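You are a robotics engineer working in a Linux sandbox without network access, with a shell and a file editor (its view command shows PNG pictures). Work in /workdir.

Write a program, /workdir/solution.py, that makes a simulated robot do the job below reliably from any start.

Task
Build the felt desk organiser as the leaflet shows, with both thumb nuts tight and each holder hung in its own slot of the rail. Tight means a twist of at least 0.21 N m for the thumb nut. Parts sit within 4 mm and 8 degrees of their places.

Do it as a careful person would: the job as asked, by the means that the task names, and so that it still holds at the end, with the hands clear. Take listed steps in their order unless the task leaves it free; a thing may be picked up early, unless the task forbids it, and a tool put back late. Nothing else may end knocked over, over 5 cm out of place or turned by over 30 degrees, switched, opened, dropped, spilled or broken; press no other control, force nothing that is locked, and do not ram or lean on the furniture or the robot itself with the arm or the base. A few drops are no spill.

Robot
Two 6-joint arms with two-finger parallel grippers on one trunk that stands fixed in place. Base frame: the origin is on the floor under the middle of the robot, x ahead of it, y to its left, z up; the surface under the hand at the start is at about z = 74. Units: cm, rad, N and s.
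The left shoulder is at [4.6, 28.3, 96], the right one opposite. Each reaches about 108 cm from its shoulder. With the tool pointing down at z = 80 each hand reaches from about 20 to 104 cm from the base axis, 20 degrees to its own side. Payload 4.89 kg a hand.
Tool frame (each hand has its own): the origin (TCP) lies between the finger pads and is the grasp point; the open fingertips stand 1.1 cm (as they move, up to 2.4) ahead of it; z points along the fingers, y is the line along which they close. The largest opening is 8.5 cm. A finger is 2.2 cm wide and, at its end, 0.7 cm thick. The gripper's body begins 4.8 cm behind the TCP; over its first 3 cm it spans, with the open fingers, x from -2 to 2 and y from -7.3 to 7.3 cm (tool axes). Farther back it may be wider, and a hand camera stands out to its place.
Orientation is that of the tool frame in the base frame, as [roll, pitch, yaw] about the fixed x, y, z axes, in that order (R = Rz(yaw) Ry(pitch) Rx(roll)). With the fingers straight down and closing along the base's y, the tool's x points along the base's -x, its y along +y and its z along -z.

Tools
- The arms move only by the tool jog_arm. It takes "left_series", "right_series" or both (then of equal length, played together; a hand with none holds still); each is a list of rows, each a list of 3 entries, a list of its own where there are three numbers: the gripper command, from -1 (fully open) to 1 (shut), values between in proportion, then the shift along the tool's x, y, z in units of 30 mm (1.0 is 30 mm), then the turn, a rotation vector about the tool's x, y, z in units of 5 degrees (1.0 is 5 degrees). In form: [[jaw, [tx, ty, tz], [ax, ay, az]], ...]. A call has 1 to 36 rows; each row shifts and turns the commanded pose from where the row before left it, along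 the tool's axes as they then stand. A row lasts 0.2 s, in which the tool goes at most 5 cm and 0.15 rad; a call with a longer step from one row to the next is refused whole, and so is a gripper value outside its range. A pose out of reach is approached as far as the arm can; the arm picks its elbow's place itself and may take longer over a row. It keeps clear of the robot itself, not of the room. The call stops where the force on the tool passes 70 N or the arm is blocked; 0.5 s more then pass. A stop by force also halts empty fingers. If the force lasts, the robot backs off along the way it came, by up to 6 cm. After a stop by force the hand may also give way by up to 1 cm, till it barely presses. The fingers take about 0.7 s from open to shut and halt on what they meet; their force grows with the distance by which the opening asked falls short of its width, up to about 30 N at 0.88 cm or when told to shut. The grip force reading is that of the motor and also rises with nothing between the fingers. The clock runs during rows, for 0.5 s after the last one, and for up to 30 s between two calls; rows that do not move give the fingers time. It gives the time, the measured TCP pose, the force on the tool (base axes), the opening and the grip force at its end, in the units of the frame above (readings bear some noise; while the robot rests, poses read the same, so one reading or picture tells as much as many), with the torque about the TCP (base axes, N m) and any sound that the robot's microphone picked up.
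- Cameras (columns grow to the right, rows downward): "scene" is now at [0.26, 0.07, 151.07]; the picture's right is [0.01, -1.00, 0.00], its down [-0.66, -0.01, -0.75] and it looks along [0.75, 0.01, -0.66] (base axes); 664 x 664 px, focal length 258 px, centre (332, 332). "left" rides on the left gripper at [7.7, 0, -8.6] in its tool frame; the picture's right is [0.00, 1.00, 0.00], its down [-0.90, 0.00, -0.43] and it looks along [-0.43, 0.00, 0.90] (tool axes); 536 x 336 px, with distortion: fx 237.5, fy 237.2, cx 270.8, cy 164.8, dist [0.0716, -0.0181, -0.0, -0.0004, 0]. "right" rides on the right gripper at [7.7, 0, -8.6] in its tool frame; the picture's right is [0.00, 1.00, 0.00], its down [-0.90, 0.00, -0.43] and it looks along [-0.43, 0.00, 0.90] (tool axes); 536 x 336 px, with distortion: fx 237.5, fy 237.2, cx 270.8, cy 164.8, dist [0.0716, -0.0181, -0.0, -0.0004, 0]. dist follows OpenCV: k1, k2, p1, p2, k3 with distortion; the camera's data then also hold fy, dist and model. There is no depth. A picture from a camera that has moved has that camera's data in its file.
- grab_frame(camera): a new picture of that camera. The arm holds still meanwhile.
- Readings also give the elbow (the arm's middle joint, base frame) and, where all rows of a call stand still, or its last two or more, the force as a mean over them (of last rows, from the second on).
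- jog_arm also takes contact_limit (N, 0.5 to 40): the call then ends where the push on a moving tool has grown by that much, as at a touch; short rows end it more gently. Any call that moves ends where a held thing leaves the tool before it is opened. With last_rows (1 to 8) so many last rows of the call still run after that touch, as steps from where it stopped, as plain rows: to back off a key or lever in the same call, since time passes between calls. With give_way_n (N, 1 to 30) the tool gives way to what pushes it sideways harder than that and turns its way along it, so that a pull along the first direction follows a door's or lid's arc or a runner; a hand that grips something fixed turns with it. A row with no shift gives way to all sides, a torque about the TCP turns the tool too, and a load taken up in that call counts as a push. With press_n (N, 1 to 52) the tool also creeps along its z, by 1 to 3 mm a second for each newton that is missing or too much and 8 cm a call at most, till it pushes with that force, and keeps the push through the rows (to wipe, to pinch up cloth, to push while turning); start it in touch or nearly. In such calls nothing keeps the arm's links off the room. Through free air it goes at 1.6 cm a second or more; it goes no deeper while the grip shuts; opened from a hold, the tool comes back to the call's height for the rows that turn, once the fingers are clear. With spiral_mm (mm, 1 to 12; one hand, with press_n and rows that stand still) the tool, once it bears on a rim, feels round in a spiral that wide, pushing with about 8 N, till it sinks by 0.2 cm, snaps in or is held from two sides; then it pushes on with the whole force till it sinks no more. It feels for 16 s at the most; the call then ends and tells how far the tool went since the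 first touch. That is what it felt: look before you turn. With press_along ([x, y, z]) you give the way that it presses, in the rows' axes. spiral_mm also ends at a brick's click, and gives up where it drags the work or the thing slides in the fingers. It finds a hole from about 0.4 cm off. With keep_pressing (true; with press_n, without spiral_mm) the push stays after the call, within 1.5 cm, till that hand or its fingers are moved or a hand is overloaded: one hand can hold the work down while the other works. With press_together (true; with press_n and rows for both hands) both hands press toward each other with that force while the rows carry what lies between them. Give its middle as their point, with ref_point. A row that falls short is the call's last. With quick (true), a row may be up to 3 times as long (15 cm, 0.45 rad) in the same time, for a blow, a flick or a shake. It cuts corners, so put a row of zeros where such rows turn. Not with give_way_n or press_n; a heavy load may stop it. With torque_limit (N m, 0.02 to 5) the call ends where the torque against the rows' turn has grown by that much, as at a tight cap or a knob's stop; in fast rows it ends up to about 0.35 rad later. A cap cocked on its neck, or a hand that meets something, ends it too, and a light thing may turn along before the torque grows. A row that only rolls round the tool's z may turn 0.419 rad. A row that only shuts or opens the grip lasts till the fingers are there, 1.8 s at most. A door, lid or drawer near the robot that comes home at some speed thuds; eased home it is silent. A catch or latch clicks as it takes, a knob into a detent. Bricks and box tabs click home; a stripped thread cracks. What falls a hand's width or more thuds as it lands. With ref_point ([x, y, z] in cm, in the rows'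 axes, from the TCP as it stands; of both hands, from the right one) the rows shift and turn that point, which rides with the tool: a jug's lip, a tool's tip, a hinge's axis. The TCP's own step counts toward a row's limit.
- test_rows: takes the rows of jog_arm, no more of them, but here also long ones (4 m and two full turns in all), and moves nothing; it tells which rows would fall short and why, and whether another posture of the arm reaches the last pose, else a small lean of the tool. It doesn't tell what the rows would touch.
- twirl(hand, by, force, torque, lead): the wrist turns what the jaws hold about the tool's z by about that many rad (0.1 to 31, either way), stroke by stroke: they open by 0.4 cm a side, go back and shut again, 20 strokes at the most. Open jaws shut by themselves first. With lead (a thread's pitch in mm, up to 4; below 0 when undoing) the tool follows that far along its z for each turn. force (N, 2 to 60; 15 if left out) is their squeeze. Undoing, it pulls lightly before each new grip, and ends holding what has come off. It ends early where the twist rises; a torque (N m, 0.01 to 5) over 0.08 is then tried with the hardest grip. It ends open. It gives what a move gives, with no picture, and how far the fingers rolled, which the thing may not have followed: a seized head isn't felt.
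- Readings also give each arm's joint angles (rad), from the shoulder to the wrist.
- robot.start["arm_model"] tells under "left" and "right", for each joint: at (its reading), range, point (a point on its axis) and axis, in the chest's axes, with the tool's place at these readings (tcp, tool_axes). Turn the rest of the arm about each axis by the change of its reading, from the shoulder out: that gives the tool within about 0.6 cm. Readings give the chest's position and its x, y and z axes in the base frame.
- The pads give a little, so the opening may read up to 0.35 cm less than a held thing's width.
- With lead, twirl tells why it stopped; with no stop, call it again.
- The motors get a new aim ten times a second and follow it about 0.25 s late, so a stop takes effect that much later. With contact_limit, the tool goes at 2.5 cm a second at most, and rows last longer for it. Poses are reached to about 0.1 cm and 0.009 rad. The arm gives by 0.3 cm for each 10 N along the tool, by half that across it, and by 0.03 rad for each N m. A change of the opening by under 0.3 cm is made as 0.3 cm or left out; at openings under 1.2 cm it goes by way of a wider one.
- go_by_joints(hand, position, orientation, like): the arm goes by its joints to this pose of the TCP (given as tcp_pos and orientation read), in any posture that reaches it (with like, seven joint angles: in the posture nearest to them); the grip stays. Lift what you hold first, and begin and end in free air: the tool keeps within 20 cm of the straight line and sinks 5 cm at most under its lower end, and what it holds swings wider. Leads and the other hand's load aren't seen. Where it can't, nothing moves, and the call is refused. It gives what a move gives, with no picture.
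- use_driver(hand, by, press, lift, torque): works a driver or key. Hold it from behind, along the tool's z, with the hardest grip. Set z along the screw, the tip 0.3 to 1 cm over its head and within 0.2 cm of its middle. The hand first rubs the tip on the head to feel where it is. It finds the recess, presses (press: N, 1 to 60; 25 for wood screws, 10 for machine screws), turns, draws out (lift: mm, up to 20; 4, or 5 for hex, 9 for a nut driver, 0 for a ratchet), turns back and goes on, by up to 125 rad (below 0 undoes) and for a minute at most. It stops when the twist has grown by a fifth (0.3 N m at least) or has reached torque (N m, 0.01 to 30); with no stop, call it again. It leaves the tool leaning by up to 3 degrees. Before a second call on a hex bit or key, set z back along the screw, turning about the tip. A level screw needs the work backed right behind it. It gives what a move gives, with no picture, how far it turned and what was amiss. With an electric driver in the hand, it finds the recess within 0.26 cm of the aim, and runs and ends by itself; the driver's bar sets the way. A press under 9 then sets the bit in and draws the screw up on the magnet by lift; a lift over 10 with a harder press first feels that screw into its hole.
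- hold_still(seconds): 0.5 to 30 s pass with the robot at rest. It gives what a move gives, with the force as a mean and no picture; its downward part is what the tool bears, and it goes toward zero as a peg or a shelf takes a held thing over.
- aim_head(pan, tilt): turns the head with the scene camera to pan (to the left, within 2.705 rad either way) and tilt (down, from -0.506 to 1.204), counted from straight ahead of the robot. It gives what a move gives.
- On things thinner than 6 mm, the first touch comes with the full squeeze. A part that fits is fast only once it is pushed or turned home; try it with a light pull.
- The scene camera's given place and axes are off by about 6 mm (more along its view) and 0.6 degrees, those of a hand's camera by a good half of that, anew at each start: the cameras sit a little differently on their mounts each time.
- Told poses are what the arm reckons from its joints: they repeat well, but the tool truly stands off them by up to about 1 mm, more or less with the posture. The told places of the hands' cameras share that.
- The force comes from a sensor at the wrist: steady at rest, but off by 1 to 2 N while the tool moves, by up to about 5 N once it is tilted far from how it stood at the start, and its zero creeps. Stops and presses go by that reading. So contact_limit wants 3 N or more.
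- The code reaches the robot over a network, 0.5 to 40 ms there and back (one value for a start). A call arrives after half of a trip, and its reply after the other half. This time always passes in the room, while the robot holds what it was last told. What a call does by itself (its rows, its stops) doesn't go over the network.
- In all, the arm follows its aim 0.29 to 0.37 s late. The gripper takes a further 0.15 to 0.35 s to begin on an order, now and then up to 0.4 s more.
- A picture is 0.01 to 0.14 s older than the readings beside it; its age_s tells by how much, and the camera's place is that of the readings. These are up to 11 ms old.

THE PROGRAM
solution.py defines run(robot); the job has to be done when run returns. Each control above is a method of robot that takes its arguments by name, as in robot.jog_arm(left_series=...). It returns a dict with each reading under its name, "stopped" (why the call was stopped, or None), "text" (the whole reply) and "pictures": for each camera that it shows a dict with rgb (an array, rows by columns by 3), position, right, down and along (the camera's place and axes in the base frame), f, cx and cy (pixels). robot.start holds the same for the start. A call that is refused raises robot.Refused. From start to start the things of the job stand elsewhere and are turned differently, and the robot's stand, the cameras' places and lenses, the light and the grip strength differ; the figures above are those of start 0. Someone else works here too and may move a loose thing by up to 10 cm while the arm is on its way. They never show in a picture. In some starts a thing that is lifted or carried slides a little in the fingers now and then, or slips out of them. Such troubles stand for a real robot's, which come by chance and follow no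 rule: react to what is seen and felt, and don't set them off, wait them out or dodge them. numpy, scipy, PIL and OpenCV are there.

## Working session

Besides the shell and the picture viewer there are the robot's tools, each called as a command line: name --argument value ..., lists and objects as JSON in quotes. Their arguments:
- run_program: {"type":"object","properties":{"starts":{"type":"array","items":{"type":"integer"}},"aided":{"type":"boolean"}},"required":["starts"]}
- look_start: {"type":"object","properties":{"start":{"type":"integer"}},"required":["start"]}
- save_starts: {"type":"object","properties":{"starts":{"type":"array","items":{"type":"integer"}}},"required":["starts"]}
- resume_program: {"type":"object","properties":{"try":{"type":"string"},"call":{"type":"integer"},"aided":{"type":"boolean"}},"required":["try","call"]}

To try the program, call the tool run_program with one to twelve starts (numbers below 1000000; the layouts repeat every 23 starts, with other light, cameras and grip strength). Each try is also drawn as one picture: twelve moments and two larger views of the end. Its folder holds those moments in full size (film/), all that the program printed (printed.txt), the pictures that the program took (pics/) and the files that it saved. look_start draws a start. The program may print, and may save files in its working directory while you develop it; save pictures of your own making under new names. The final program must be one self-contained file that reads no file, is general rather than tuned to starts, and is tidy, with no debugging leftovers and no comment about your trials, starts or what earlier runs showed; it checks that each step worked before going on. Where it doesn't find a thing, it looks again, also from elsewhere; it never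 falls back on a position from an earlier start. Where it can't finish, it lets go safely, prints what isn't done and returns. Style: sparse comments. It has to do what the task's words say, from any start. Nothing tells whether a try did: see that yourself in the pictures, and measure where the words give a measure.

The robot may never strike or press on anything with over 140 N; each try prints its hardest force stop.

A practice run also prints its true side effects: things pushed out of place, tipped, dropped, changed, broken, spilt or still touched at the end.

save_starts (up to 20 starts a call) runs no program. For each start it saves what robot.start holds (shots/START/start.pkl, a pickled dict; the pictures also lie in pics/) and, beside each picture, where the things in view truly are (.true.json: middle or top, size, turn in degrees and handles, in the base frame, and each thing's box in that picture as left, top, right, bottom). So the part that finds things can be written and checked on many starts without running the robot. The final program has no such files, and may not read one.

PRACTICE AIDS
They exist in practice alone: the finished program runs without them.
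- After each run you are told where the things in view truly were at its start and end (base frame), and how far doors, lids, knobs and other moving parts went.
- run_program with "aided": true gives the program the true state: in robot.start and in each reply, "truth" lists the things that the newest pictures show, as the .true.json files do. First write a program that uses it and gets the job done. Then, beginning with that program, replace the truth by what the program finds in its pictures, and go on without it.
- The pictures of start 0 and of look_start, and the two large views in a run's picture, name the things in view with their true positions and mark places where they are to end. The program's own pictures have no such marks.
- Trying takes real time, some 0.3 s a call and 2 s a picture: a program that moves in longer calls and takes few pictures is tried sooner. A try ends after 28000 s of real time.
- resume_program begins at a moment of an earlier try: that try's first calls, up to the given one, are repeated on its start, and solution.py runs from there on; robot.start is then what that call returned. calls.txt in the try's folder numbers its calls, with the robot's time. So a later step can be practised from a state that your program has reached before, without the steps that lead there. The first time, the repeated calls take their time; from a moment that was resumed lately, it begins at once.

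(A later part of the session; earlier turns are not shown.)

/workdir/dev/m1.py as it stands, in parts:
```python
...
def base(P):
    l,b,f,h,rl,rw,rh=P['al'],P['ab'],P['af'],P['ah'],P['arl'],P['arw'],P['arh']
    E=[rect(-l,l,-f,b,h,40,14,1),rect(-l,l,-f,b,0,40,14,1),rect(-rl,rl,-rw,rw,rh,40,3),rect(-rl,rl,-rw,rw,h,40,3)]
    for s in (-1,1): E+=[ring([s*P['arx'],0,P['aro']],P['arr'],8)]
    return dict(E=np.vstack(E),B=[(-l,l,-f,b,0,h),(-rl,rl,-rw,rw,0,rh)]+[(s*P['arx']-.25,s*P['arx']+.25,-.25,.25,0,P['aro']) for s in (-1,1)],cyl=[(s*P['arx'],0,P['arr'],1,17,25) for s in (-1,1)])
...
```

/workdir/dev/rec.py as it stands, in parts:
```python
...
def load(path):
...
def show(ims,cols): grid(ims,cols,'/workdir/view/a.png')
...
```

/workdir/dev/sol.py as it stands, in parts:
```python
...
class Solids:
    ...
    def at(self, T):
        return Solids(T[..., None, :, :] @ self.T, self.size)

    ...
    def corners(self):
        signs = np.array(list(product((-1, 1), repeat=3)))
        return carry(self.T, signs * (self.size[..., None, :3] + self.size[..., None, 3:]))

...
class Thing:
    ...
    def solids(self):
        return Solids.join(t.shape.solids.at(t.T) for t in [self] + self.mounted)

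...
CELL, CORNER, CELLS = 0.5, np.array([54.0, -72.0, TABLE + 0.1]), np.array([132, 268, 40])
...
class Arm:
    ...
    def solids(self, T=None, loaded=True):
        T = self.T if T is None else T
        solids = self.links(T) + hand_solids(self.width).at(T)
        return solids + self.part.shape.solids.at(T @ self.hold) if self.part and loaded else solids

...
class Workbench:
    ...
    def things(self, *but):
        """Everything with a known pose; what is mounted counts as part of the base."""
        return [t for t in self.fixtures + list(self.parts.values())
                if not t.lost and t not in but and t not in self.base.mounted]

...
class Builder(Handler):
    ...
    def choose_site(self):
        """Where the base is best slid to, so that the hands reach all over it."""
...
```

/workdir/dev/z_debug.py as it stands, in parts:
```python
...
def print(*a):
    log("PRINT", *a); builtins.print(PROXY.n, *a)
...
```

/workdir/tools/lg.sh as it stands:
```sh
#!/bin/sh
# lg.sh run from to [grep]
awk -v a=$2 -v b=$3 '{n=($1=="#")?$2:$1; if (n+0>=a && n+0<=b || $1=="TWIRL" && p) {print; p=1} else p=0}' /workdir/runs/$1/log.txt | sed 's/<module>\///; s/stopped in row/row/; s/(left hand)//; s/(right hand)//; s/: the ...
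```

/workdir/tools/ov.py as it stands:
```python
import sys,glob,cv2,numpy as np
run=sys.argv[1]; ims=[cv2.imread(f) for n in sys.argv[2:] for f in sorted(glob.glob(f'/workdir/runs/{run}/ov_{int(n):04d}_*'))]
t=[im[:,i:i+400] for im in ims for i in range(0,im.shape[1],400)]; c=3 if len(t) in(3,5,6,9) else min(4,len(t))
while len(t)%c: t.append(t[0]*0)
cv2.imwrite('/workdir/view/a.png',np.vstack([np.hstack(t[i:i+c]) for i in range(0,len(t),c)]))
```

```bash
cd /workdir; f() { tools/lg.sh $1 $2 $3 "$4" | grep -v TEST | sed 's/base moved[^e]*e[^e]*err/B err/; s/_run_code\///' | cut -c1-200; echo; }; f 021_start32 850 866; f 021_start28 271 300 '^#|STOP'; f 021_start35 120 135;  f 021_start35 136 465 '^#|STOP'
```

```text
# 851 refit clip dish n3 seen [0.55,0.58] moved [0.02,0.01,0.05] 0.0deg err[-0.1,0.04,0.06] yaw91.8/92.0 tilt0.3/0 B err[-0.1,0.04,-0.04] yaw91.7/92.0 tilt0.0/0 off [0.1,-1.45,2.27] 0.3
  852 t1610 insert r p[77.91,-11.17,88.2] F[0.4,0.2,-0.3] M[-0.03,0.08,0.0] w4.61
  853 t1611 enter/settle r p[76.71,-11.16,88.09] F[2.3,-0.8,-1.0] M[0.12,0.32,-0.03] w4.61
  854 t1612 enter/settle r p[76.69,-11.2,88.01] F[3.8,-0.4,0.1] M[0.1,0.1,-0.09] w4.61
  855 t1614 enter/feel r p[76.68,-11.2,87.98] F[3.8,-0.4,0.2] M[0.07,0.08,-0.08] w4.61
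  856 t1617 enter/lower r p[76.72,-11.14,86.99] F[4.2,-0.4,0.6] M[0.11,0.03,-0.1] w4.61
  857 t1619 insert/seat_down r p[76.69,-11.2,86.17] F[3.4,-0.8,0.6] M[0.15,0.0,-0.1] w4.61
# 862 refit clip dish n2 seen [0.5,0.32,0.39] moved [0.0,0.0,0.0] 0.0deg err[-0.02,0.07,-0.0] yaw91.8/92.0 tilt0.1/0 B err[-0.12,-0.01,-0.04] yaw92.0/92.0 tilt0.0/0 off [0.02,-0.03,0.11] 0.2
  863 t1631 insert/give_up r p[76.67,-11.15,88.15] F[4.2,-1.3,-1.4] M[0.2,-0.05,-0.14] w4.61
# 863 PRINT the clip dish did not go down
# 863 plan clip dish right mount cost 2.9 tool z[-0.26,-0.01,-0.97] x[-0.97,-0.03,0.26] at [-0.0,-2.7,3.9]
  865 t1632 insert/travel r p[77.99,-11.15,88.08] F[0.3,-2.0,-0.7] M[0.27,0.09,-0.06] w4.61

# 271 refit narrow panel n2 seen [0.61,0.73] moved [-0.01,0.02,-0.19] 0.2deg err[-0.08,0.21,-0.07] yaw-86.3/94.0 tilt0.0/0 B err[-0.25,0.12,-0.03] yaw-86.3/-86.0 tilt0.0/0 off [-0.07,0.12,0.01] 0.
# 271 plan top bar left mount cost 1.6 tool z[-0.0,0.0,-1.0] x[-1.0,0.06,0.0] at [0.0,0.0,2.6]
# 277 refit top bar n1 seen [0.82] moved [0.07,-0.0,-0.0] 0.0deg err[0.04,0.13,-0.0] yaw176.7/-3.0 tilt0.0/0
  279 t472 take l p[82.94,9.14,77.05] F[0.6,0.1,1.3] M[-0.09,0.04,0.02] w5.21 STOP row 12  limit
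# 280 PRINT the top bar was not where the fingers came down
# 299 confirm top bar True leaning False at [89.2,6.7,74.5] merit 0.77 err[-0.08,0.05,0.0] yaw-3.4/-3.0 tilt0.0/0
# 299 plan top bar left mount cost 2.7 tool z[-0.0,-0.0,-1.0] x[1.0,-0.06,-0.0] at [-3.0,0.0,2.6]

  121 t231 take/travel r p[75.13,-0.03,91.62] F[0.9,-1.9,0.6] M[0.3,0.12,-0.01] w8.51
  122 t232 take/jaws r p[75.13,-0.03,91.62] F[1.1,-2.0,0.3] M[0.3,0.14,-0.02] w5.2
# 123 refit second post n1 seen [0.79] moved [-0.0,0.01,-0.01] 0.0deg err[-0.05,0.05,0.08] yaw-94.5/-94.0 tilt0.0/0
  124 t234 take r p[75.14,-0.76,90.32] F[0.4,-2.2,0.6] M[0.37,0.05,0.02] w5.2
  125 t237 take r p[74.91,-3.26,85.94] F[0.7,-2.0,1.0] M[0.36,0.11,0.01] w5.2
# 126 refit second post n1 seen [0.76] moved [-0.01,0.0,0.0] 0.0deg err[-0.06,0.05,0.08] yaw-94.5/-94.0 tilt0.0/0
  127 t239 take/jaws r p[74.97,-3.23,86.02] F[1.5,-2.1,0.2] M[0.27,0.11,-0.02] w2.21
  128 t241 insert/lift r p[74.95,-3.24,89.45] F[0.4,-1.6,-0.9] M[0.27,0.06,0.02] w2.21
  130 t249 insert/travel r p[82.25,2.57,113.3] F[-1.1,1.7,1.0] M[-0.32,-0.11,-0.18] w1.31 STOP row 34 : the held thing left the tool; the commanded pose is now the measured one HEARD thud
# 130 PRINT the second post slipped out of the right hand

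# 151 confirm second post True leaning False at [82.3,3.4,82.6] merit 0.60 err[0.1,0.08,0.07] yaw75.3/76.0 tilt0.0/0
# 151 plan second post left mount cost 2.1 tool z[0.48,-0.13,-0.87] x[-0.84,0.22,-0.5] at [0.4,1.3,10.7]
# 155 refit second post n1 seen [0.76] moved [0.01,0.04,0.0] 0.0deg err[0.11,0.13,0.07] yaw75.2/76.0 tilt0.0/0
# 158 refit second post n1 seen [0.57] moved [-0.01,0.0,-0.0] 0.0deg err[0.1,0.13,0.07] yaw75.2/76.0 tilt0.0/0
# 169 refit second post n3 seen [0.77,0.76] moved [0.06,0.06,-0.02] 0.7deg err[0.16,0.03,-0.03] yaw84.2/84.0 tilt0.9/0 B err[-0.05,0.07,0.04] yaw-95.5/-95.0 tilt0.0/0 off [-0.11,-0.11,18.43] 0.9
# 182 refit second post n2 seen [0.61,0.76] moved [-0.03,0.02,-0.08] 0.2deg err[0.07,0.13,-0.09] yaw84.3/84.0 tilt0.3/0 B err[-0.09,0.08,0.03] yaw-95.4/-95.0 tilt0.0/0 off [-0.01,0.06,-0.03] 0.4
# 186 refit second post n2 seen [0.66,0.76] moved [-0.01,-0.01,0.1] 0.7deg err[0.06,0.12,0.11] yaw84.1/84.0 tilt0.4/0 B err[-0.06,0.09,0.04] yaw-95.5/-95.0 tilt0.0/0 off [0.01,0.03,0.07] 0.6
# 186 plan wide panel left mount cost 0.4 tool z[0.0,0.0,-1.0] x[-1.0,-0.07,-0.0] at [0.0,0.0,4.4]
# 192 refit wide panel n1 seen [0.05] moved [-0.0,0.0,0.0] 0.0deg err[-0.26,-0.74,-0.16] yaw4.2/2.0 tilt0.0/0
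# 192 PRINT the wide panel is not where it was
# 211 confirm wide panel False leaning False at [82.9,47.7,78.4] merit 0.46 err[-0.0,0.05,0.01] yaw1.7/2.0 tilt0.0/0
# 289 PRINT the wide panel was not found
# 309 confirm wide panel True leaning False at [82.8,47.6,78.4] merit 0.53 err[-0.12,-0.04,0.01] yaw1.9/2.0 tilt0.0/0
# 309 plan wide panel left mount cost 0.4 tool z[-0.0,-0.0,-1.0] x[-1.0,-0.03,0.0] at [0.0,0.0,4.4]
# 313 refit wide panel n1 seen [0.74] moved [0.01,0.13,0.0] 0.1deg err[-0.11,0.1,0.02] yaw1.9/2.0 tilt0.0/0
# 316 refit wide panel n1 seen [0.52] moved [-0.0,0.03,-0.0] 0.0deg err[-0.11,0.13,0.01] yaw1.9/2.0 tilt0.0/0
# 327 refit wide panel n3 seen [0.79,0.52] moved [-0.03,-0.01,0.09] 1.3deg err[-0.02,-0.01,0.2] yaw-95.7/-95.0 tilt1.3/1 B err[-0.06,-0.03,0.04] yaw-95.6/-95.0 tilt0.0/0 off [-0.09,-0.11,16.21] 1
  337 t537 insert/seat_down l p[85.7,19.18,80.59] F[-0.4,-0.1,1.1] M[-0.24,-0.03,0.0] w0.64 STOP row 5  limit
# 341 refit wide panel n2 seen [0.75,0.5] moved [0.05,0.1,-0.32] 1.0deg err[-0.01,0.14,0.4] yaw-95.7/-96.0 tilt1.2/0 B err[-0.01,-0.01,0.05] yaw-95.7/-95.0 tilt0.0/0 off [-0.03,-0.04,0.51] 1.2
# 345 refit wide panel n2 seen [0.72,0.67] moved [0.02,-0.01,-0.08] 0.3deg err[0.12,0.14,0.42] yaw-95.9/-96.0 tilt1.3/0 B err[0.01,-0.01,0.05] yaw-95.8/-95.0 tilt0.0/0 off [-0.03,-0.03,0.42] 1.3
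# 345 plan wide panel left mount cost 0.4 tool z[-0.0,-0.02,-1.0] x[0.1,0.99,-0.02] at [0.0,0.0,4.4]
# 351 refit wide panel n1 seen [0.66] moved [-0.0,-0.0,-0.01] 0.1deg err[0.11,0.13,0.42] yaw-95.9/-96.0 tilt1.3/0
# 354 refit wide panel n1 seen [0.55] moved [0.01,0.01,-0.0] 0.1deg err[0.12,0.14,0.41] yaw-95.9/-96.0 tilt1.3/0
  356 t564 insert/seat_down l p[85.72,19.29,80.34] F[-0.3,0.7,0.9] M[-0.09,-0.06,0.03] w0.64 STOP row 4  limit
# 360 refit wide panel n2 seen [0.78,0.42,0.48] moved [-0.02,-0.03,-0.01] 0.2deg err[-0.01,0.16,0.4] yaw-95.9/-96.0 tilt1.3/0 B err[-0.03,0.0,0.06] yaw-95.7/-95.0 tilt0.0/0 off [-0.03,-0.03,0.39]
# 364 refit wide panel n2 seen [0.8,0.78] moved [0.05,-0.07,-0.2] 0.3deg err[0.04,0.09,0.2] yaw-95.8/-96.0 tilt1.1/0 B err[-0.01,-0.0,0.06] yaw-95.6/-95.0 tilt0.0/0 off [0.03,0.01,0.19] 1.1
# 364 plan rail left mount cost 2.6 tool z[0.0,-0.0,-1.0] x[-1.0,-0.07,-0.0] at [-3.0,-0.4,3.8]
# 370 refit rail n1 seen [0.46] moved [-0.03,0.3,0.0] 0.3deg err[0.08,-0.44,-0.02] yaw4.4/2.0 tilt0.0/0
# 373 refit rail n1 seen [0.62] moved [-0.17,0.58,-0.03] 2.5deg err[-0.08,0.14,-0.05] yaw2.0/2.0 tilt0.0/0
# 386 refit rail n3 seen [0.85,0.68] moved [0.02,-0.1,0.07] 0.1deg err[-0.02,0.0,-0.04] yaw-95.3/-95.0 tilt0.1/0 B err[-0.03,0.01,0.06] yaw-95.6/-95.0 tilt0.0/0 off [0.15,0.06,8.85] 0.3
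# 401 refit rail n2 seen [0.76,0.67] moved [-0.01,-0.06,0.03] 1.3deg err[0.01,-0.05,0.04] yaw-95.9/-96.0 tilt1.3/1 B err[-0.04,0.05,0.06] yaw-95.7/-95.0 tilt0.0/0 off [0.15,0.0,0.13] 1.3
# 405 refit rail n2 seen [0.78,0.66] moved [-0.05,0.08,-0.14] 0.2deg err[-0.04,0.03,-0.0] yaw-95.7/-96.0 tilt1.2/0 B err[-0.04,0.03,0.06] yaw-95.8/-95.0 tilt0.1/0 off [0.06,-0.07,-0.01] 1.2
# 405 plan narrow panel left mount cost 0.6 tool z[0.0,0.0,-1.0] x[-1.0,-0.07,-0.0] at [0.0,0.0,3.7]
# 411 refit narrow panel n1 seen [0.08] moved [0.0,0.0,0.0] 0.0deg err[-0.05,-0.77,-0.1] yaw-175.9/2.0 tilt0.0/0
# 411 PRINT the narrow panel is not where it was
# 430 confirm narrow panel True leaning False at [82.9,43.1,77.3] merit 0.68 err[-0.1,0.04,0.02] yaw1.9/2.0 tilt0.0/0
# 430 plan narrow panel left mount cost 0.5 tool z[-0.0,0.0,-1.0] x[-1.0,-0.03,0.0] at [0.0,0.0,3.7]
# 434 refit narrow panel n1 seen [0.71] moved [-0.0,0.04,-0.0] 0.0deg err[-0.1,0.08,0.02] yaw1.9/2.0 tilt0.0/0
# 437 refit narrow panel n1 seen [0.69] moved [-0.0,0.03,-0.0] 0.0deg err[-0.1,0.11,0.02] yaw1.8/2.0 tilt0.0/0
# 448 refit narrow panel n3 seen [0.75,0.59] moved [-0.03,-0.12,-0.08] 0.7deg err[0.01,0.03,0.38] yaw-95.3/-96.0 tilt0.7/0 B err[-0.04,0.01,0.03] yaw-95.6/-95.0 tilt0.1/0 off [0.2,-0.05,6.2] 0.7
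  458 t733 insert/seat_down l p[85.69,19.32,89.18] F[-0.8,0.2,3.0] M[0.2,-0.11,0.0] w0.64 STOP row 6  limit
# 462 refit narrow panel n2 seen [0.63,0.77] moved [0.04,-0.15,-1.18] 0.4deg err[0.01,-0.15,-0.05] yaw-95.6/-96.0 tilt0.5/0 B err[0.01,-0.0,0.04] yaw-95.7/-95.0 tilt0.1/0 off [0.16,-0.02,-0.84] 0
# 463 PRINT the narrow panel did not go down
# 463 plan narrow panel left mount cost 0.0 tool z[0.0,-0.01,-1.0] x[0.1,1.0,-0.01] at [-0.3,-0.0,5.0]
```

```bash
cd /workdir; for s in 35 26 28 32; do grep -E "survey|^# [0-9]+   " runs/021_start$s/log.txt | cut -c1-330 | awk 'NR==1 || /merit 0.[0-4]/ || /err\[[^]]*[0-9]\.[3-9]/ || /err\[[^]]*[1-9]\.[0-9]/'; done; tools/lg.sh 021_start35 40 118 | grep -v TEST | sed 's/_run_code\///' | cut -c1-200 | head -30; python tools/ov.py 021_start35 341 448
```

```text
# 40 survey [('leaflet', [114.0, -72.0, 85.0]), ('leaflet', [116.0, 23.0, 85.0]), ('peg holder', [75.0, -7.0, 76.0]), ('slotted holder', [83.0, 42.0, 75.0]), ('stranger', [86.0, -70.0, 75.0]), ('stranger', [84.0, -57.0, 75.0])] [[0.429, -0.082, 0.541, -0.002, -0.001, 0.001], [-0.012, -0.174, -0.288, 0.004, -0.003, 0.0]]
# 72 survey [('leaflet', [119.0, -10.0, 85.0]), ('leaflet', [113.0, -72.0, 85.0]), ('peg holder', [95.0, -31.0, 76.0]), ('slotted holder', [90.0, 31.0, 75.0]), ('stranger', [84.0, -66.0, 75.0])] [[0.121, 0.019, -0.349, -0.003, -0.001, 0.006], [-0.085, -0.071, -0.445, -0.007, 0.002, 0.002]]
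# 72   pen cup [77.1, 6.0, 77.8] merit 0.47 err[-0.0, 0.17, 0.13] yaw-7.9/-9.0 tilt0.0/0
# 40 survey [('leaflet', [118.0, -19.0, 85.0]), ('peg holder', [87.0, -38.0, 76.0]), ('slotted holder', [85.0, 22.0, 75.0]), ('stranger', [86.0, -70.0, 75.0])] [[0.155, -0.43, -0.12, 0.006, 0.002, 0.008], [-0.011, 0.257, -0.551, -0.002, -0.001, -0.003]]
# 40 survey [('leaflet', [123.0, -7.0, 85.0]), ('leaflet', [118.0, -72.0, 85.0]), ('peg holder', [97.0, -37.0, 76.0]), ('slotted holder', [83.0, 26.0, 75.0]), ('stranger', [89.0, -68.0, 75.0])] [[0.034, 0.151, -0.119, 0.002, 0.005, 0.003], [0.023, -0.253, -0.217, -0.001, 0.003, 0.001]]
# 40 survey [('leaflet',[114.0,-72.0,85.0]),('leaflet',[116.0,23.0,85.0]),('peg holder',[75.0,-7.0,76.0]),('slotted holder',[83.0,42.0,75.0]),('stranger',[86.0,-70.0,75.0]),('stranger',[84.0,-57.0,75.
# 40   base [88.7,7.7,74.4] merit 0.82 err[0.01,0.02,0.05] yaw-88.1/-88.0 tilt0.0/0
# 40   wide panel [82.6,46.9,78.2] merit 0.73 err[0.04,0.16,-0.16] yaw4.2/4.0 tilt0.0/0
# 40   narrow panel [82.9,42.3,77.2] merit 0.72 err[-0.05,0.13,-0.1] yaw-175.9/4.0 tilt0.0/0
# 40   top bar [65.7,13.4,74.5] merit 0.82 err[-0.02,0.07,0.0] yaw89.7/90.0 tilt0.0/0
# 40   rail [83.3,37.5,76.0] merit 0.82 err[0.02,0.15,-0.02] yaw4.1/4.0 tilt0.0/0
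# 40   first post [74.3,-10.8,83.5] merit 0.84 err[-0.06,0.04,0.08] yaw-94.6/-95.0 tilt0.0/0
# 40   second post [74.9,-4.3,83.5] merit 0.83 err[-0.05,0.04,0.09] yaw-94.5/-95.0 tilt0.0/0
# 40   pen cup [73.4,4.7,77.8] merit 0.72 err[0.02,0.02,0.05] yaw-19.4/-19.0 tilt0.0/0
# 40   clip dish [77.9,22.8,75.6] merit 0.72 err[0.02,0.17,0.0] yaw11.8/12.0 tilt0.0/0
# 40   marker pocket [73.9,12.9,76.7] merit 0.71 err[-0.01,0.03,0.05] yaw93.0/93.0 tilt0.0/0
# 40   cable hook [69.3,-17.9,76.5] merit 0.82 err[-0.07,0.01,0.0] yaw5.8/6.0 tilt0.0/0
# 40   first nut [93.3,-19.8,74.8] merit 0.83 err[-0.0,0.04,-0.0] yaw-82.9/-124.0 tilt0.0/0
# 40   second nut [102.2,-13.2,74.8] merit 0.82 err[0.01,-0.02,-0.0] yaw8.6/62.0 tilt0.0/0
# 40 plan clip dish left set down cost 4.8 tool z[-0.0,-0.0,-1.0] x[-0.2,0.98,-0.0] at [0.0,-2.0,2.4]
  44 t79 take/travel l p[77.92,22.8,86.34] F[-0.5,0.2,-0.1] M[-0.04,-0.06,0.0] w8.51
  45 t80 take/jaws l p[77.91,22.79,86.33] F[-0.2,0.4,-0.2] M[-0.07,-0.04,0.0] w6.65
# 46 refit clip dish n1 seen [0.66] moved [0.05,-0.06,-0.0] 0.0deg err[0.07,0.11,-0.0] yaw11.8/12.0 tilt0.0/0
  47 t83 prepare/take l p[77.91,22.78,81.32] F[-0.1,0.2,0.2] M[-0.04,-0.01,0.0] w6.65
  48 t86 prepare/take l p[77.94,22.79,76.41] F[-0.1,0.2,0.3] M[-0.04,-0.02,0.01] w6.65
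# 49 refit clip dish n1 seen [0.51] moved [0.05,0.02,0.0] 0.3deg err[0.12,0.13,-0.0] yaw12.1/12.0 tilt0.0/0
  50 t88 take/jaws l p[77.94,22.79,76.44] F[-0.1,0.2,0.5] M[-0.05,-0.01,0.01] w4.6
  51 t90 prepare/lift l p[77.94,22.8,77.93] F[-0.4,-0.1,-0.8] M[0.02,-0.06,0.0] w4.6
  53 t98 set_down/travel l p[73.69,29.17,78.56] F[-0.4,-0.1,2.7] M[-0.04,0.02,-0.03] w4.6
  54 t99 set_down/travel l p[73.47,29.49,78.53] F[-0.8,-1.0,4.4] M[-0.1,0.06,-0.02] w4.6
# 55 refit clip dish n1 seen [0.28] moved [0.0,0.0,0.0] 0.0deg err[-0.14,0.16,2.16] yaw-149.9/-150.0 tilt0.2/0
  56 t100 prepare/set_down l p[73.49,29.5,78.54] F[0.3,-0.2,1.0] M[-0.02,0.02,0.0] w4.6 STOP row 3  limit
  57 t102 prepare/set_down l p[73.49,29.5,78.54] F[0.2,-0.1,0.4] M[-0.01,0.01,-0.01] w4.6 STOP row 5  limit
  58 t103 let_go/jaws l p[73.49,29.5,78.55] F[-0.1,-0.1,-0.1] M[0.01,-0.01,-0.01] w5.41
  59 t105 let_go/back_off l p[73.48,29.48,83.55] F[0.0,0.2,-0.6] M[-0.04,-0.01,0.0] w5.41
```

View /workdir/view/a.png

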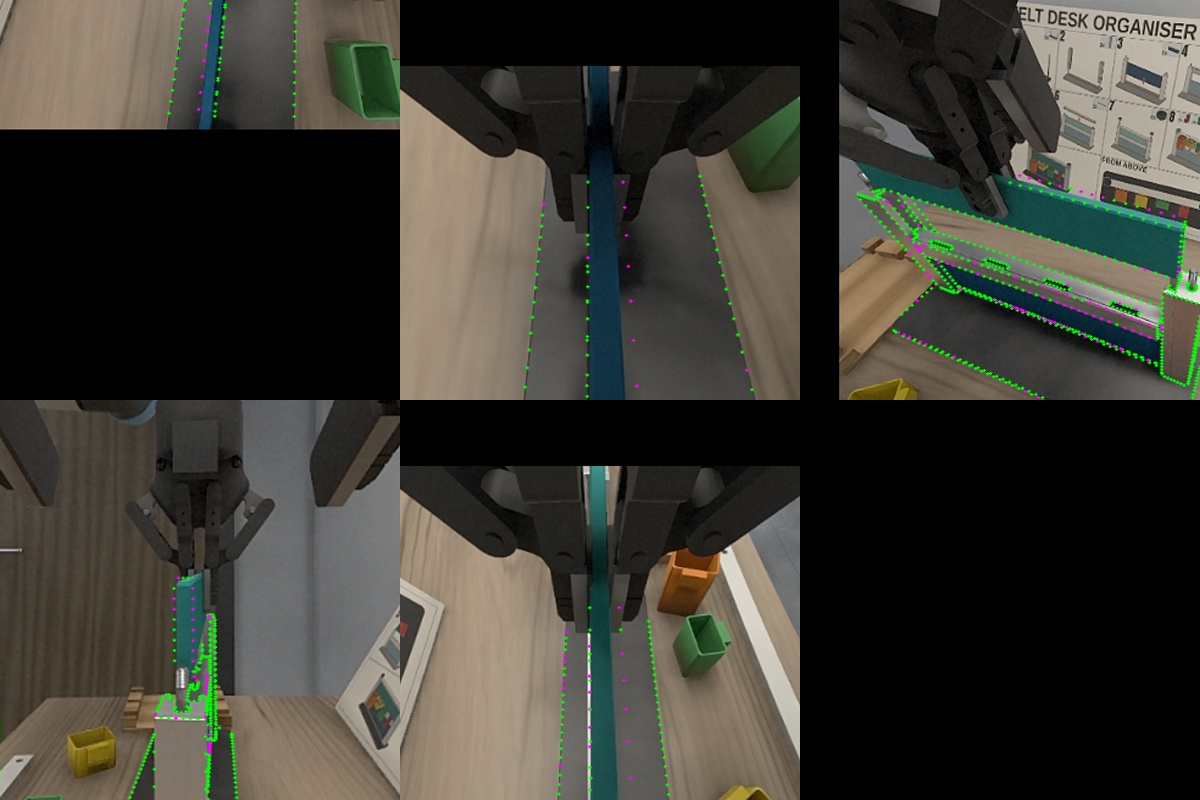

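```bash
cd /workdir; cat > tools/tr.py <<'E'
import sys,json,glob
# tr.py RUN name... : true places over time (from the pictures' truth in refit records)
import pickle
r=sys.argv[1]; last={}
for f in sorted(glob.glob(f'/workdir/runs/{r}/refit_*.pkl')+glob.glob(f'/workdir/runs/{r}/confirm_*.pkl'),key=lambda f:f[-8:]):
    d=pickle.load(open(f,'rb'))
    for t in d['truth'] or []:
        if any(n in t['name'] for n in sys.argv[2:]):
            cur=(t['centre'],t['yaw'],t['tilt'])
            if last.get(t['name'])!=cur: print(f[-8:-4],t['name'],*cur); last[t['name']]=cur
E
python tools/tr.py 021_start35 "slotted holder" base | head -12; tools/lg.sh 021_start35 59 118 | grep -v TEST | sed 's/_run_code\///' | cut -c1-200 | grep -v "take/\|refit [fs]" | head -40
```

```text
0046 organiser base [88.7, 7.7, 83.0] -88.0 0
0046 slotted holder [83.0, 42.2, 75.1] -86.0 0
0078 organiser base [83.9, 19.4, 83.0] -95.0 0
0078 slotted holder [83.0, 43.1, 75.1] -88.0 0
  59 t105 let_go/back_off l p[73.48,29.48,83.55] F[0.0,0.2,-0.6] M[-0.04,-0.01,0.0] w5.41
  60 t108 drag/jaws l p[73.48,29.48,83.56] F[-0.1,0.4,-0.5] M[-0.06,-0.01,0.0] w4.0
  62 t113 drag/travel l p[85.74,23.36,86.22] F[0.9,-1.1,-0.9] M[0.08,-0.02,0.11] w4.0
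  63 t115 drag/jaws r p[50.05,-41.96,109.87] F[-0.7,0.0,-0.4] M[-0.02,-0.1,0.0] w4.0
  65 t122 drag/travel r p[87.76,-6.87,92.9] F[0.9,-1.5,0.8] M[0.18,0.17,0.13] w4.0
# 67 refit base n2 seen [0.74] moved [0.01,0.0,-0.0] 0.0deg err[0.02,0.02,0.05] yaw-88.1/-88.0 tilt0.0/0
  68 t126 prepare/drag l p[89.36,23.33,82.7] F[1.1,-1.3,-1.1] M[0.08,-0.04,0.14] w4.0
  69 t129 prepare/drag r p[90.48,-7.58,88.8] F[0.3,-2.3,1.5] M[0.29,0.15,0.18] w4.0
  70 t130 drag/jaws l p[89.37,23.26,82.7] F[1.4,-3.7,-0.7] M[0.13,0.03,0.11] w0.6
  71 t132 drag/jaws r p[90.47,-7.61,88.81] F[0.2,-1.9,1.1] M[0.22,0.09,0.17] w0.6
  72 t138 prepare/drag l p[86.56,34.66,82.69] F[0.9,-9.7,-0.4] M[0.08,-0.1,0.1] w0.6 r p[83.42,3.99,88.68] F[2.5,-6.3,1.3] M[0.31,0.13,0.2] w0.6
  73 t140 drag/jaws l p[86.57,34.65,82.67] F[1.1,-1.4,-0.8] M[0.12,-0.01,0.14] w4.0
  74 t142 drag/back_off l p[83.02,34.92,86.16] F[1.5,-1.1,-1.0] M[0.08,0.01,0.1] w4.0
  75 t144 drag/jaws r p[83.42,3.99,88.68] F[0.5,-2.7,1.1] M[0.34,0.13,0.21] w4.0
  76 t147 drag/back_off r p[80.58,4.92,92.87] F[0.1,-1.8,0.5] M[0.23,0.04,0.15] w4.0
# 78 refit base n2 seen [0.73] moved [-0.05,0.12,-0.0] 0.2deg err[-0.06,0.02,0.05] yaw-95.6/-95.0 tilt0.0/0
# 78 plan first post left mount cost 1.9 tool z[0.26,-0.02,-0.97] x[-0.96,0.08,-0.26] at [0.4,-0.3,14.6]
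  85 t163 take l p[72.83,-10.54,95.34] F[0.4,0.3,0.1] M[-0.07,0.06,-0.01] w5.8
  86 t166 take l p[73.99,-10.71,90.45] F[0.6,0.0,-0.1] M[-0.03,0.07,0.0] w5.8
  90 t172 insert/lift l p[74.14,-10.66,93.94] F[0.7,-0.2,-2.1] M[0.01,0.05,0.0] w2.81
  92 t179 insert/travel l p[86.87,34.32,108.08] F[0.5,0.2,-1.3] M[-0.05,0.06,0.0] w2.81
  103 t194 insert l p[86.77,34.32,108.02] F[0.8,-0.2,-1.7] M[0.0,0.09,0.0] w2.81
  104 t195 enter/settle l p[86.72,34.22,107.18] F[0.6,-0.1,-1.5] M[0.0,0.07,0.01] w2.81
  105 t196 enter/feel l p[86.71,34.22,107.18] F[0.6,-0.2,-1.6] M[0.02,0.06,0.01] w2.81
  106 t200 enter/lower l p[86.72,34.21,106.06] F[0.6,0.1,-1.2] M[-0.03,0.06,0.0] w2.81
  107 t208 seat_down/lower l p[86.8,34.23,92.31] F[0.5,-0.2,-1.0] M[0.01,0.05,0.02] w2.81
  108 t210 seat_down/lower l p[86.76,34.25,90.08] F[0.7,0.1,-1.1] M[-0.03,0.1,0.0] w2.81
  109 t212 insert/seat_down l p[86.78,34.24,89.69] F[0.6,-0.2,-1.4] M[-0.02,0.05,0.01] w2.81
  114 t219 let_go/jaws l p[86.78,34.24,89.66] F[0.5,-0.1,-0.2] M[-0.02,0.05,0.0] w3.63
  115 t221 let_go/back_off l p[85.44,34.33,94.45] F[0.5,0.2,-0.7] M[-0.04,0.03,-0.01] w3.63
# 117 plan second post right mount cost 2.6 tool z[-0.04,-0.5,-0.87] x[0.07,0.86,-0.5] at [-0.7,0.0,10.2]
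```

```bash
cd /workdir/dev; export OMP_NUM_THREADS=1 OPENBLAS_NUM_THREADS=1; cat rec.py; cat reg.py; ls ../runs/021_start35/st_* | head -3
```

```text
from data import *
import sol
START=pickle.load(open('/workdir/shots/0/start.pkl','rb'))
def load(path):
    st=pickle.load(open(path if path[0]=='/' else '/workdir/runs/'+path,'rb'))
    class R: start=START
    s=Builder(R)
    for n,(T,lost) in st['parts'].items(): s.parts[n].T,s.parts[n].lost=T,lost
    s.base.mounted=[s.parts[n] for n in st['mounted']]
    s.fixtures=[Thing(n,{"leaflet":LEAFLET,"peg holder":PEG_HOLDER,"slotted holder":SLOTTED_HOLDER}.get(n) or fixture_shape(b),T) for n,T,b in st['fixtures']]
    s.table,s.bare,s.site=st['table'],st['bare'],st['site']
    for a,(e,w,asked,part,hold,span,T,width,*_) in zip(s.arms,st['arms']):
        a.camera.error,a.camera.wood,a.asked,a.part,a.hold,a.span,a.T,a.aim,a.width=e,w,asked,s.parts.get(part),hold,span,T,T,width
    shots=[]
    for told,png,focal,centre,lens,right,wood,aT,aS in st.get('shots',[]):
        pic=dict(right=told[:3,0],down=told[:3,1],along=told[:3,2],position=told[:3,3],rgb=cv2.imdecode(png,1),f=focal[0],fy=focal[1],cx=centre[0],cy=centre[1],dist=lens)
        h=Shot(pic,s.arms[right].camera,Solids(aT,aS)); h.wood=wood; shots.append(h)
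    return s,s.parts.get(st.get('part')),shots,st
def true_of(part,truth):
    key=part.name.split()[-1] if part.shape in(POST,NUT) else part.name
    c=[(t,place(part.T,TN[t['name']][1])-t['centre']) for t in truth or [] if TN.get(t['name'],[0])[0]==key]
    return min(c,key=lambda x:norm(x[1])) if c else (None,np.full(3,np.nan))
def zoom(shot,things,others,centre,size,px=500,dots=True):
    half=float(np.clip(size*237/norm(shot.eye-centre),15,200)); sc=px/2/half
    o=shot.project(np.array([centre],float))[0][0].round()-half
    im=cv2.warpAffine((255*(shot.image/255)**.7).astype('uint8'),np.array([[sc,0,-o[0]*sc],[0,sc,-o[1]*sc]],float),(px,px),flags=cv2.INTER_CUBIC)
    for t in things if dots else []:
        for f in sightings(t,[shot],others+solids_of([x for x in things if x is not t]),1.5):
            for q,off,g in zip((f.uv-o)*sc,f.offset,f.strength):
                cv2.circle(im,(int(q[0]*16),int(q[1]*16)),20,(0,255,0) if g>6 and abs(off)<.8 else (255,0,255),-1,cv2.LINE_AA,4)
    return im[::-1,::-1] if shot.R[2,1]>0 else im
def show(ims,cols): grid(ims,cols,'/workdir/view/a.png')
def ortho(h,T,o,u,v,ru,rv,sc=45,gamma=.8):
    a,b=np.meshgrid(ru[0]+np.arange(int((ru[1]-ru[0])*sc))/sc,rv[1]-np.arange(int((rv[1]-rv[0])*sc))/sc)
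    P=carry(T,(np.array(o)+a[...,None]*u+b[...,None]*v).reshape(-1,3)); uv=h.project(P)[0].reshape(a.shape+(2,))
    im=sample(h.image,uv[...,0],uv[...,1],cv2.INTER_CUBIC).clip(0,255); im=(255*(im/255)**gamma).astype('uint8').copy()
    for x in range(int(np.ceil(ru[0])),int(ru[1])+1):
        for y in range(int(np.ceil(rv[0])),int(rv[1])+1): cv2.circle(im,(int((x-ru[0])*sc),int((rv[1]-y)*sc)),1+(y==0 or x%5==0),(0,255,255),-1)
    return im
"""regression on refit records: reg.py PATTERN [v] [p]"""
from rec import *
import multiprocessing as mp
SEEN=[0]; _t=sol.track
def _tr(*a):
    r=_t(*a); SEEN[0]=r[0]; return r
sol.track=_tr
def errs(s,part,st,wb):
    t,e=true_of(part,st['truth']); b=true_of(s.base,st['truth'])[1]
    R=s.base.T[:3,:3] if wb else part.T[:3,:3]
    if t is None: return np.full(5,np.nan)
    zs=np.ptp(carry(part.T,part.shape.corners)[:,2])-np.ptp(t['foot_top_z'])
    return np.r_[(e-(b*(1,1,0) if wb else 0))@R, zs if part.shape is not NUT else 0, norm(b[:2]) if wb else 0]
def one(f):
    sol.RNG=np.random.default_rng(1); rng=np.random.default_rng(abs(hash(f[-20:]))%1000 if 0 else int(f[-8:-4]))
    s,part,shots,st=load(f); wb=st['with_base']; arm=s.holder(part)
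    e0=errs(s,part,st,wb); t0=time.process_time()
    ok=s.refit(part,shots,wb,st['doubt']); e=errs(s,part,st,wb); out=dict(f=f,name=part.name,n=len(shots),wb=wb,held=bool(arm),e0=e0,e=e,ok=ok,seen=SEEN[0],t=time.process_time()-t0,pert=[])
    if 'p' in sys.argv and wb and arm and len(shots)>1 and abs(e).max()<.3:
        T,B=part.T,s.base.T
        for kind in 'slide','turn','base':
            part.T=T; s.base.move(B); R=arm.T[:3,:3]; a=rng.uniform(0,6.28)
            for h in shots: h.shake=np.zeros(6); h.settle()
            if kind=='slide': part.T=nudged(T,np.r_[R@[.8*np.cos(a),0,.8*np.sin(a)],R[:,1]*.02],arm.T[:3,3])
            if kind=='turn': part.T=nudged(T,np.r_[0,0,0,R[:,1]*np.sign(a-3.14)*(.07 if part.shape.radius>12 else .15)],place(arm.T,1.5*Z))
            if kind=='base': s.base.move(nudged(B,np.r_[1.3*np.cos(a),1.3*np.sin(a),0,0,0,rng.normal()*.02],s.base.centre()))
            arm.hold=inv(arm.T)@part.T
            ok=s.refit(part,shots,wb,st['doubt']); out['pert'].append((kind,ok,abs(errs(s,part,st,wb)).max(),SEEN[0]))
    return out
if __name__=='__main__':
    for a in sys.argv:
        if "=" in a: sol.P[a.split("=")[0]]=eval(a.split("=")[1])
    fs=sorted(f for p in sys.argv[1].split(',') for f in glob.glob('/workdir/runs/'+p+'.pkl'))
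    with mp.Pool(2) as P: rs=P.map(one,fs,1)
    pickle.dump(rs,open('/tmp/reg.pkl','wb'))
    F=lambda v:' '.join(f'{x:5.2f}' for x in v)
    for r in rs:
        bad=[p for p in r['pert'] if p[2]>.35]
        if "q" in sys.argv: break
        if "v" in sys.argv or bad or abs(r['e']).max()>.25 or not r['ok']:
            print(r['f'][14:].replace('refit_','').replace('.pkl','').replace('_start','/'),f"{r['name'][:12]:12s} n{r['n']}{'B' if r['wb'] else ' '}{'H' if r['held'] else ' '} {r['seen']:.2f} {'  ' if r['ok'] else 'NO'} e0 {F(r['e0'])} | {F(r['e'])}",*[f'{p[0]}:{p[2]:.1f}{"" if p[1] else "no"}' for p in bad])
    for key in [(0,0),(1,1),(1,0),(0,1)]:
        E=np.array([r['e'] for r in rs if (r['wb'],r['held'])==key and r['ok']]).reshape(-1,5)
        if len(E): print('base,held',key,len(E),'rms',F(np.sqrt(np.nanmean(E.clip(-.3,.3)**2,0))),'mean',F(np.nanmean(E.clip(-.3,.3),0)),'big',(abs(E).max(1)>.3).sum())
    for kind in 'slide','turn','base':
        p=[p for r in rs for p in r['pert'] if p[0]==kind]
        if p: print(kind,len(p),'right',sum(q[1] and q[2]<=.35 for q in p),'refused',sum(not q[1] for q in p),'wrong',sum(q[1] and q[2]>.35 for q in p))
    print('cpu',np.mean([r['t'] for r in rs]).round(2))
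    if 'by' in sys.argv:
        for n in sorted({r['name'].replace('first ','').replace('second ','') for r in rs}):
            E=np.array([r['e'] for r in rs if r['wb'] and r['held'] and r['ok'] and r['name'].endswith(n)]).reshape(-1,5).clip(-.3,.3)
            if len(E): print(f'  {n:14s}',len(E),'mean',F(np.nanmean(E,0)),'sd',F(np.nanstd(E,0)))
../runs/021_start35/st_0040.pkl
../runs/021_start35/st_0059.pkl
../runs/021_start35/st_0078.pkl
```

```bash
cd /workdir/dev; export OMP_NUM_THREADS=1 OPENBLAS_NUM_THREADS=1; cat > t7.py <<'E'
from rec import *
def topview(s,extra=(),sc=7):
    im=np.zeros((66*sc,134*sc,3),np.uint8); 
    im[:]=cv2.resize(np.uint8(s.table*60+np.minimum(s.bare.astype('f4'),3)*25),(134*sc,66*sc))[...,None]
    def poly(sol_,col,th=-1):
        for c in sol_.corners(): 
            h=cv2.convexHull(np.int32((c[:,1::-1]-CORNER[1::-1])*sc)); cv2.fillConvexPoly(im,h,col) if th<0 else cv2.polylines(im,[h],True,col,th)
    for t in s.things(): poly(t.solids(),(200,120,0) if t in s.fixtures else (0,180,255))
    for x in extra: poly(x,(255,0,0),1)
    return im[::-1,::-1]
if __name__=='__main__':
    s,_,_,st=load('021_start35/st_0040.pkl')
    site=s.choose_site(); print(site[:2,3], s.base.T[:2,3])
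    show([topview(s,[s.base.shape.solids.at(site)])],1)
E
python t7.py
```

```text
[85.54796331 19.52373099] [90.55740063  7.78026191]
```

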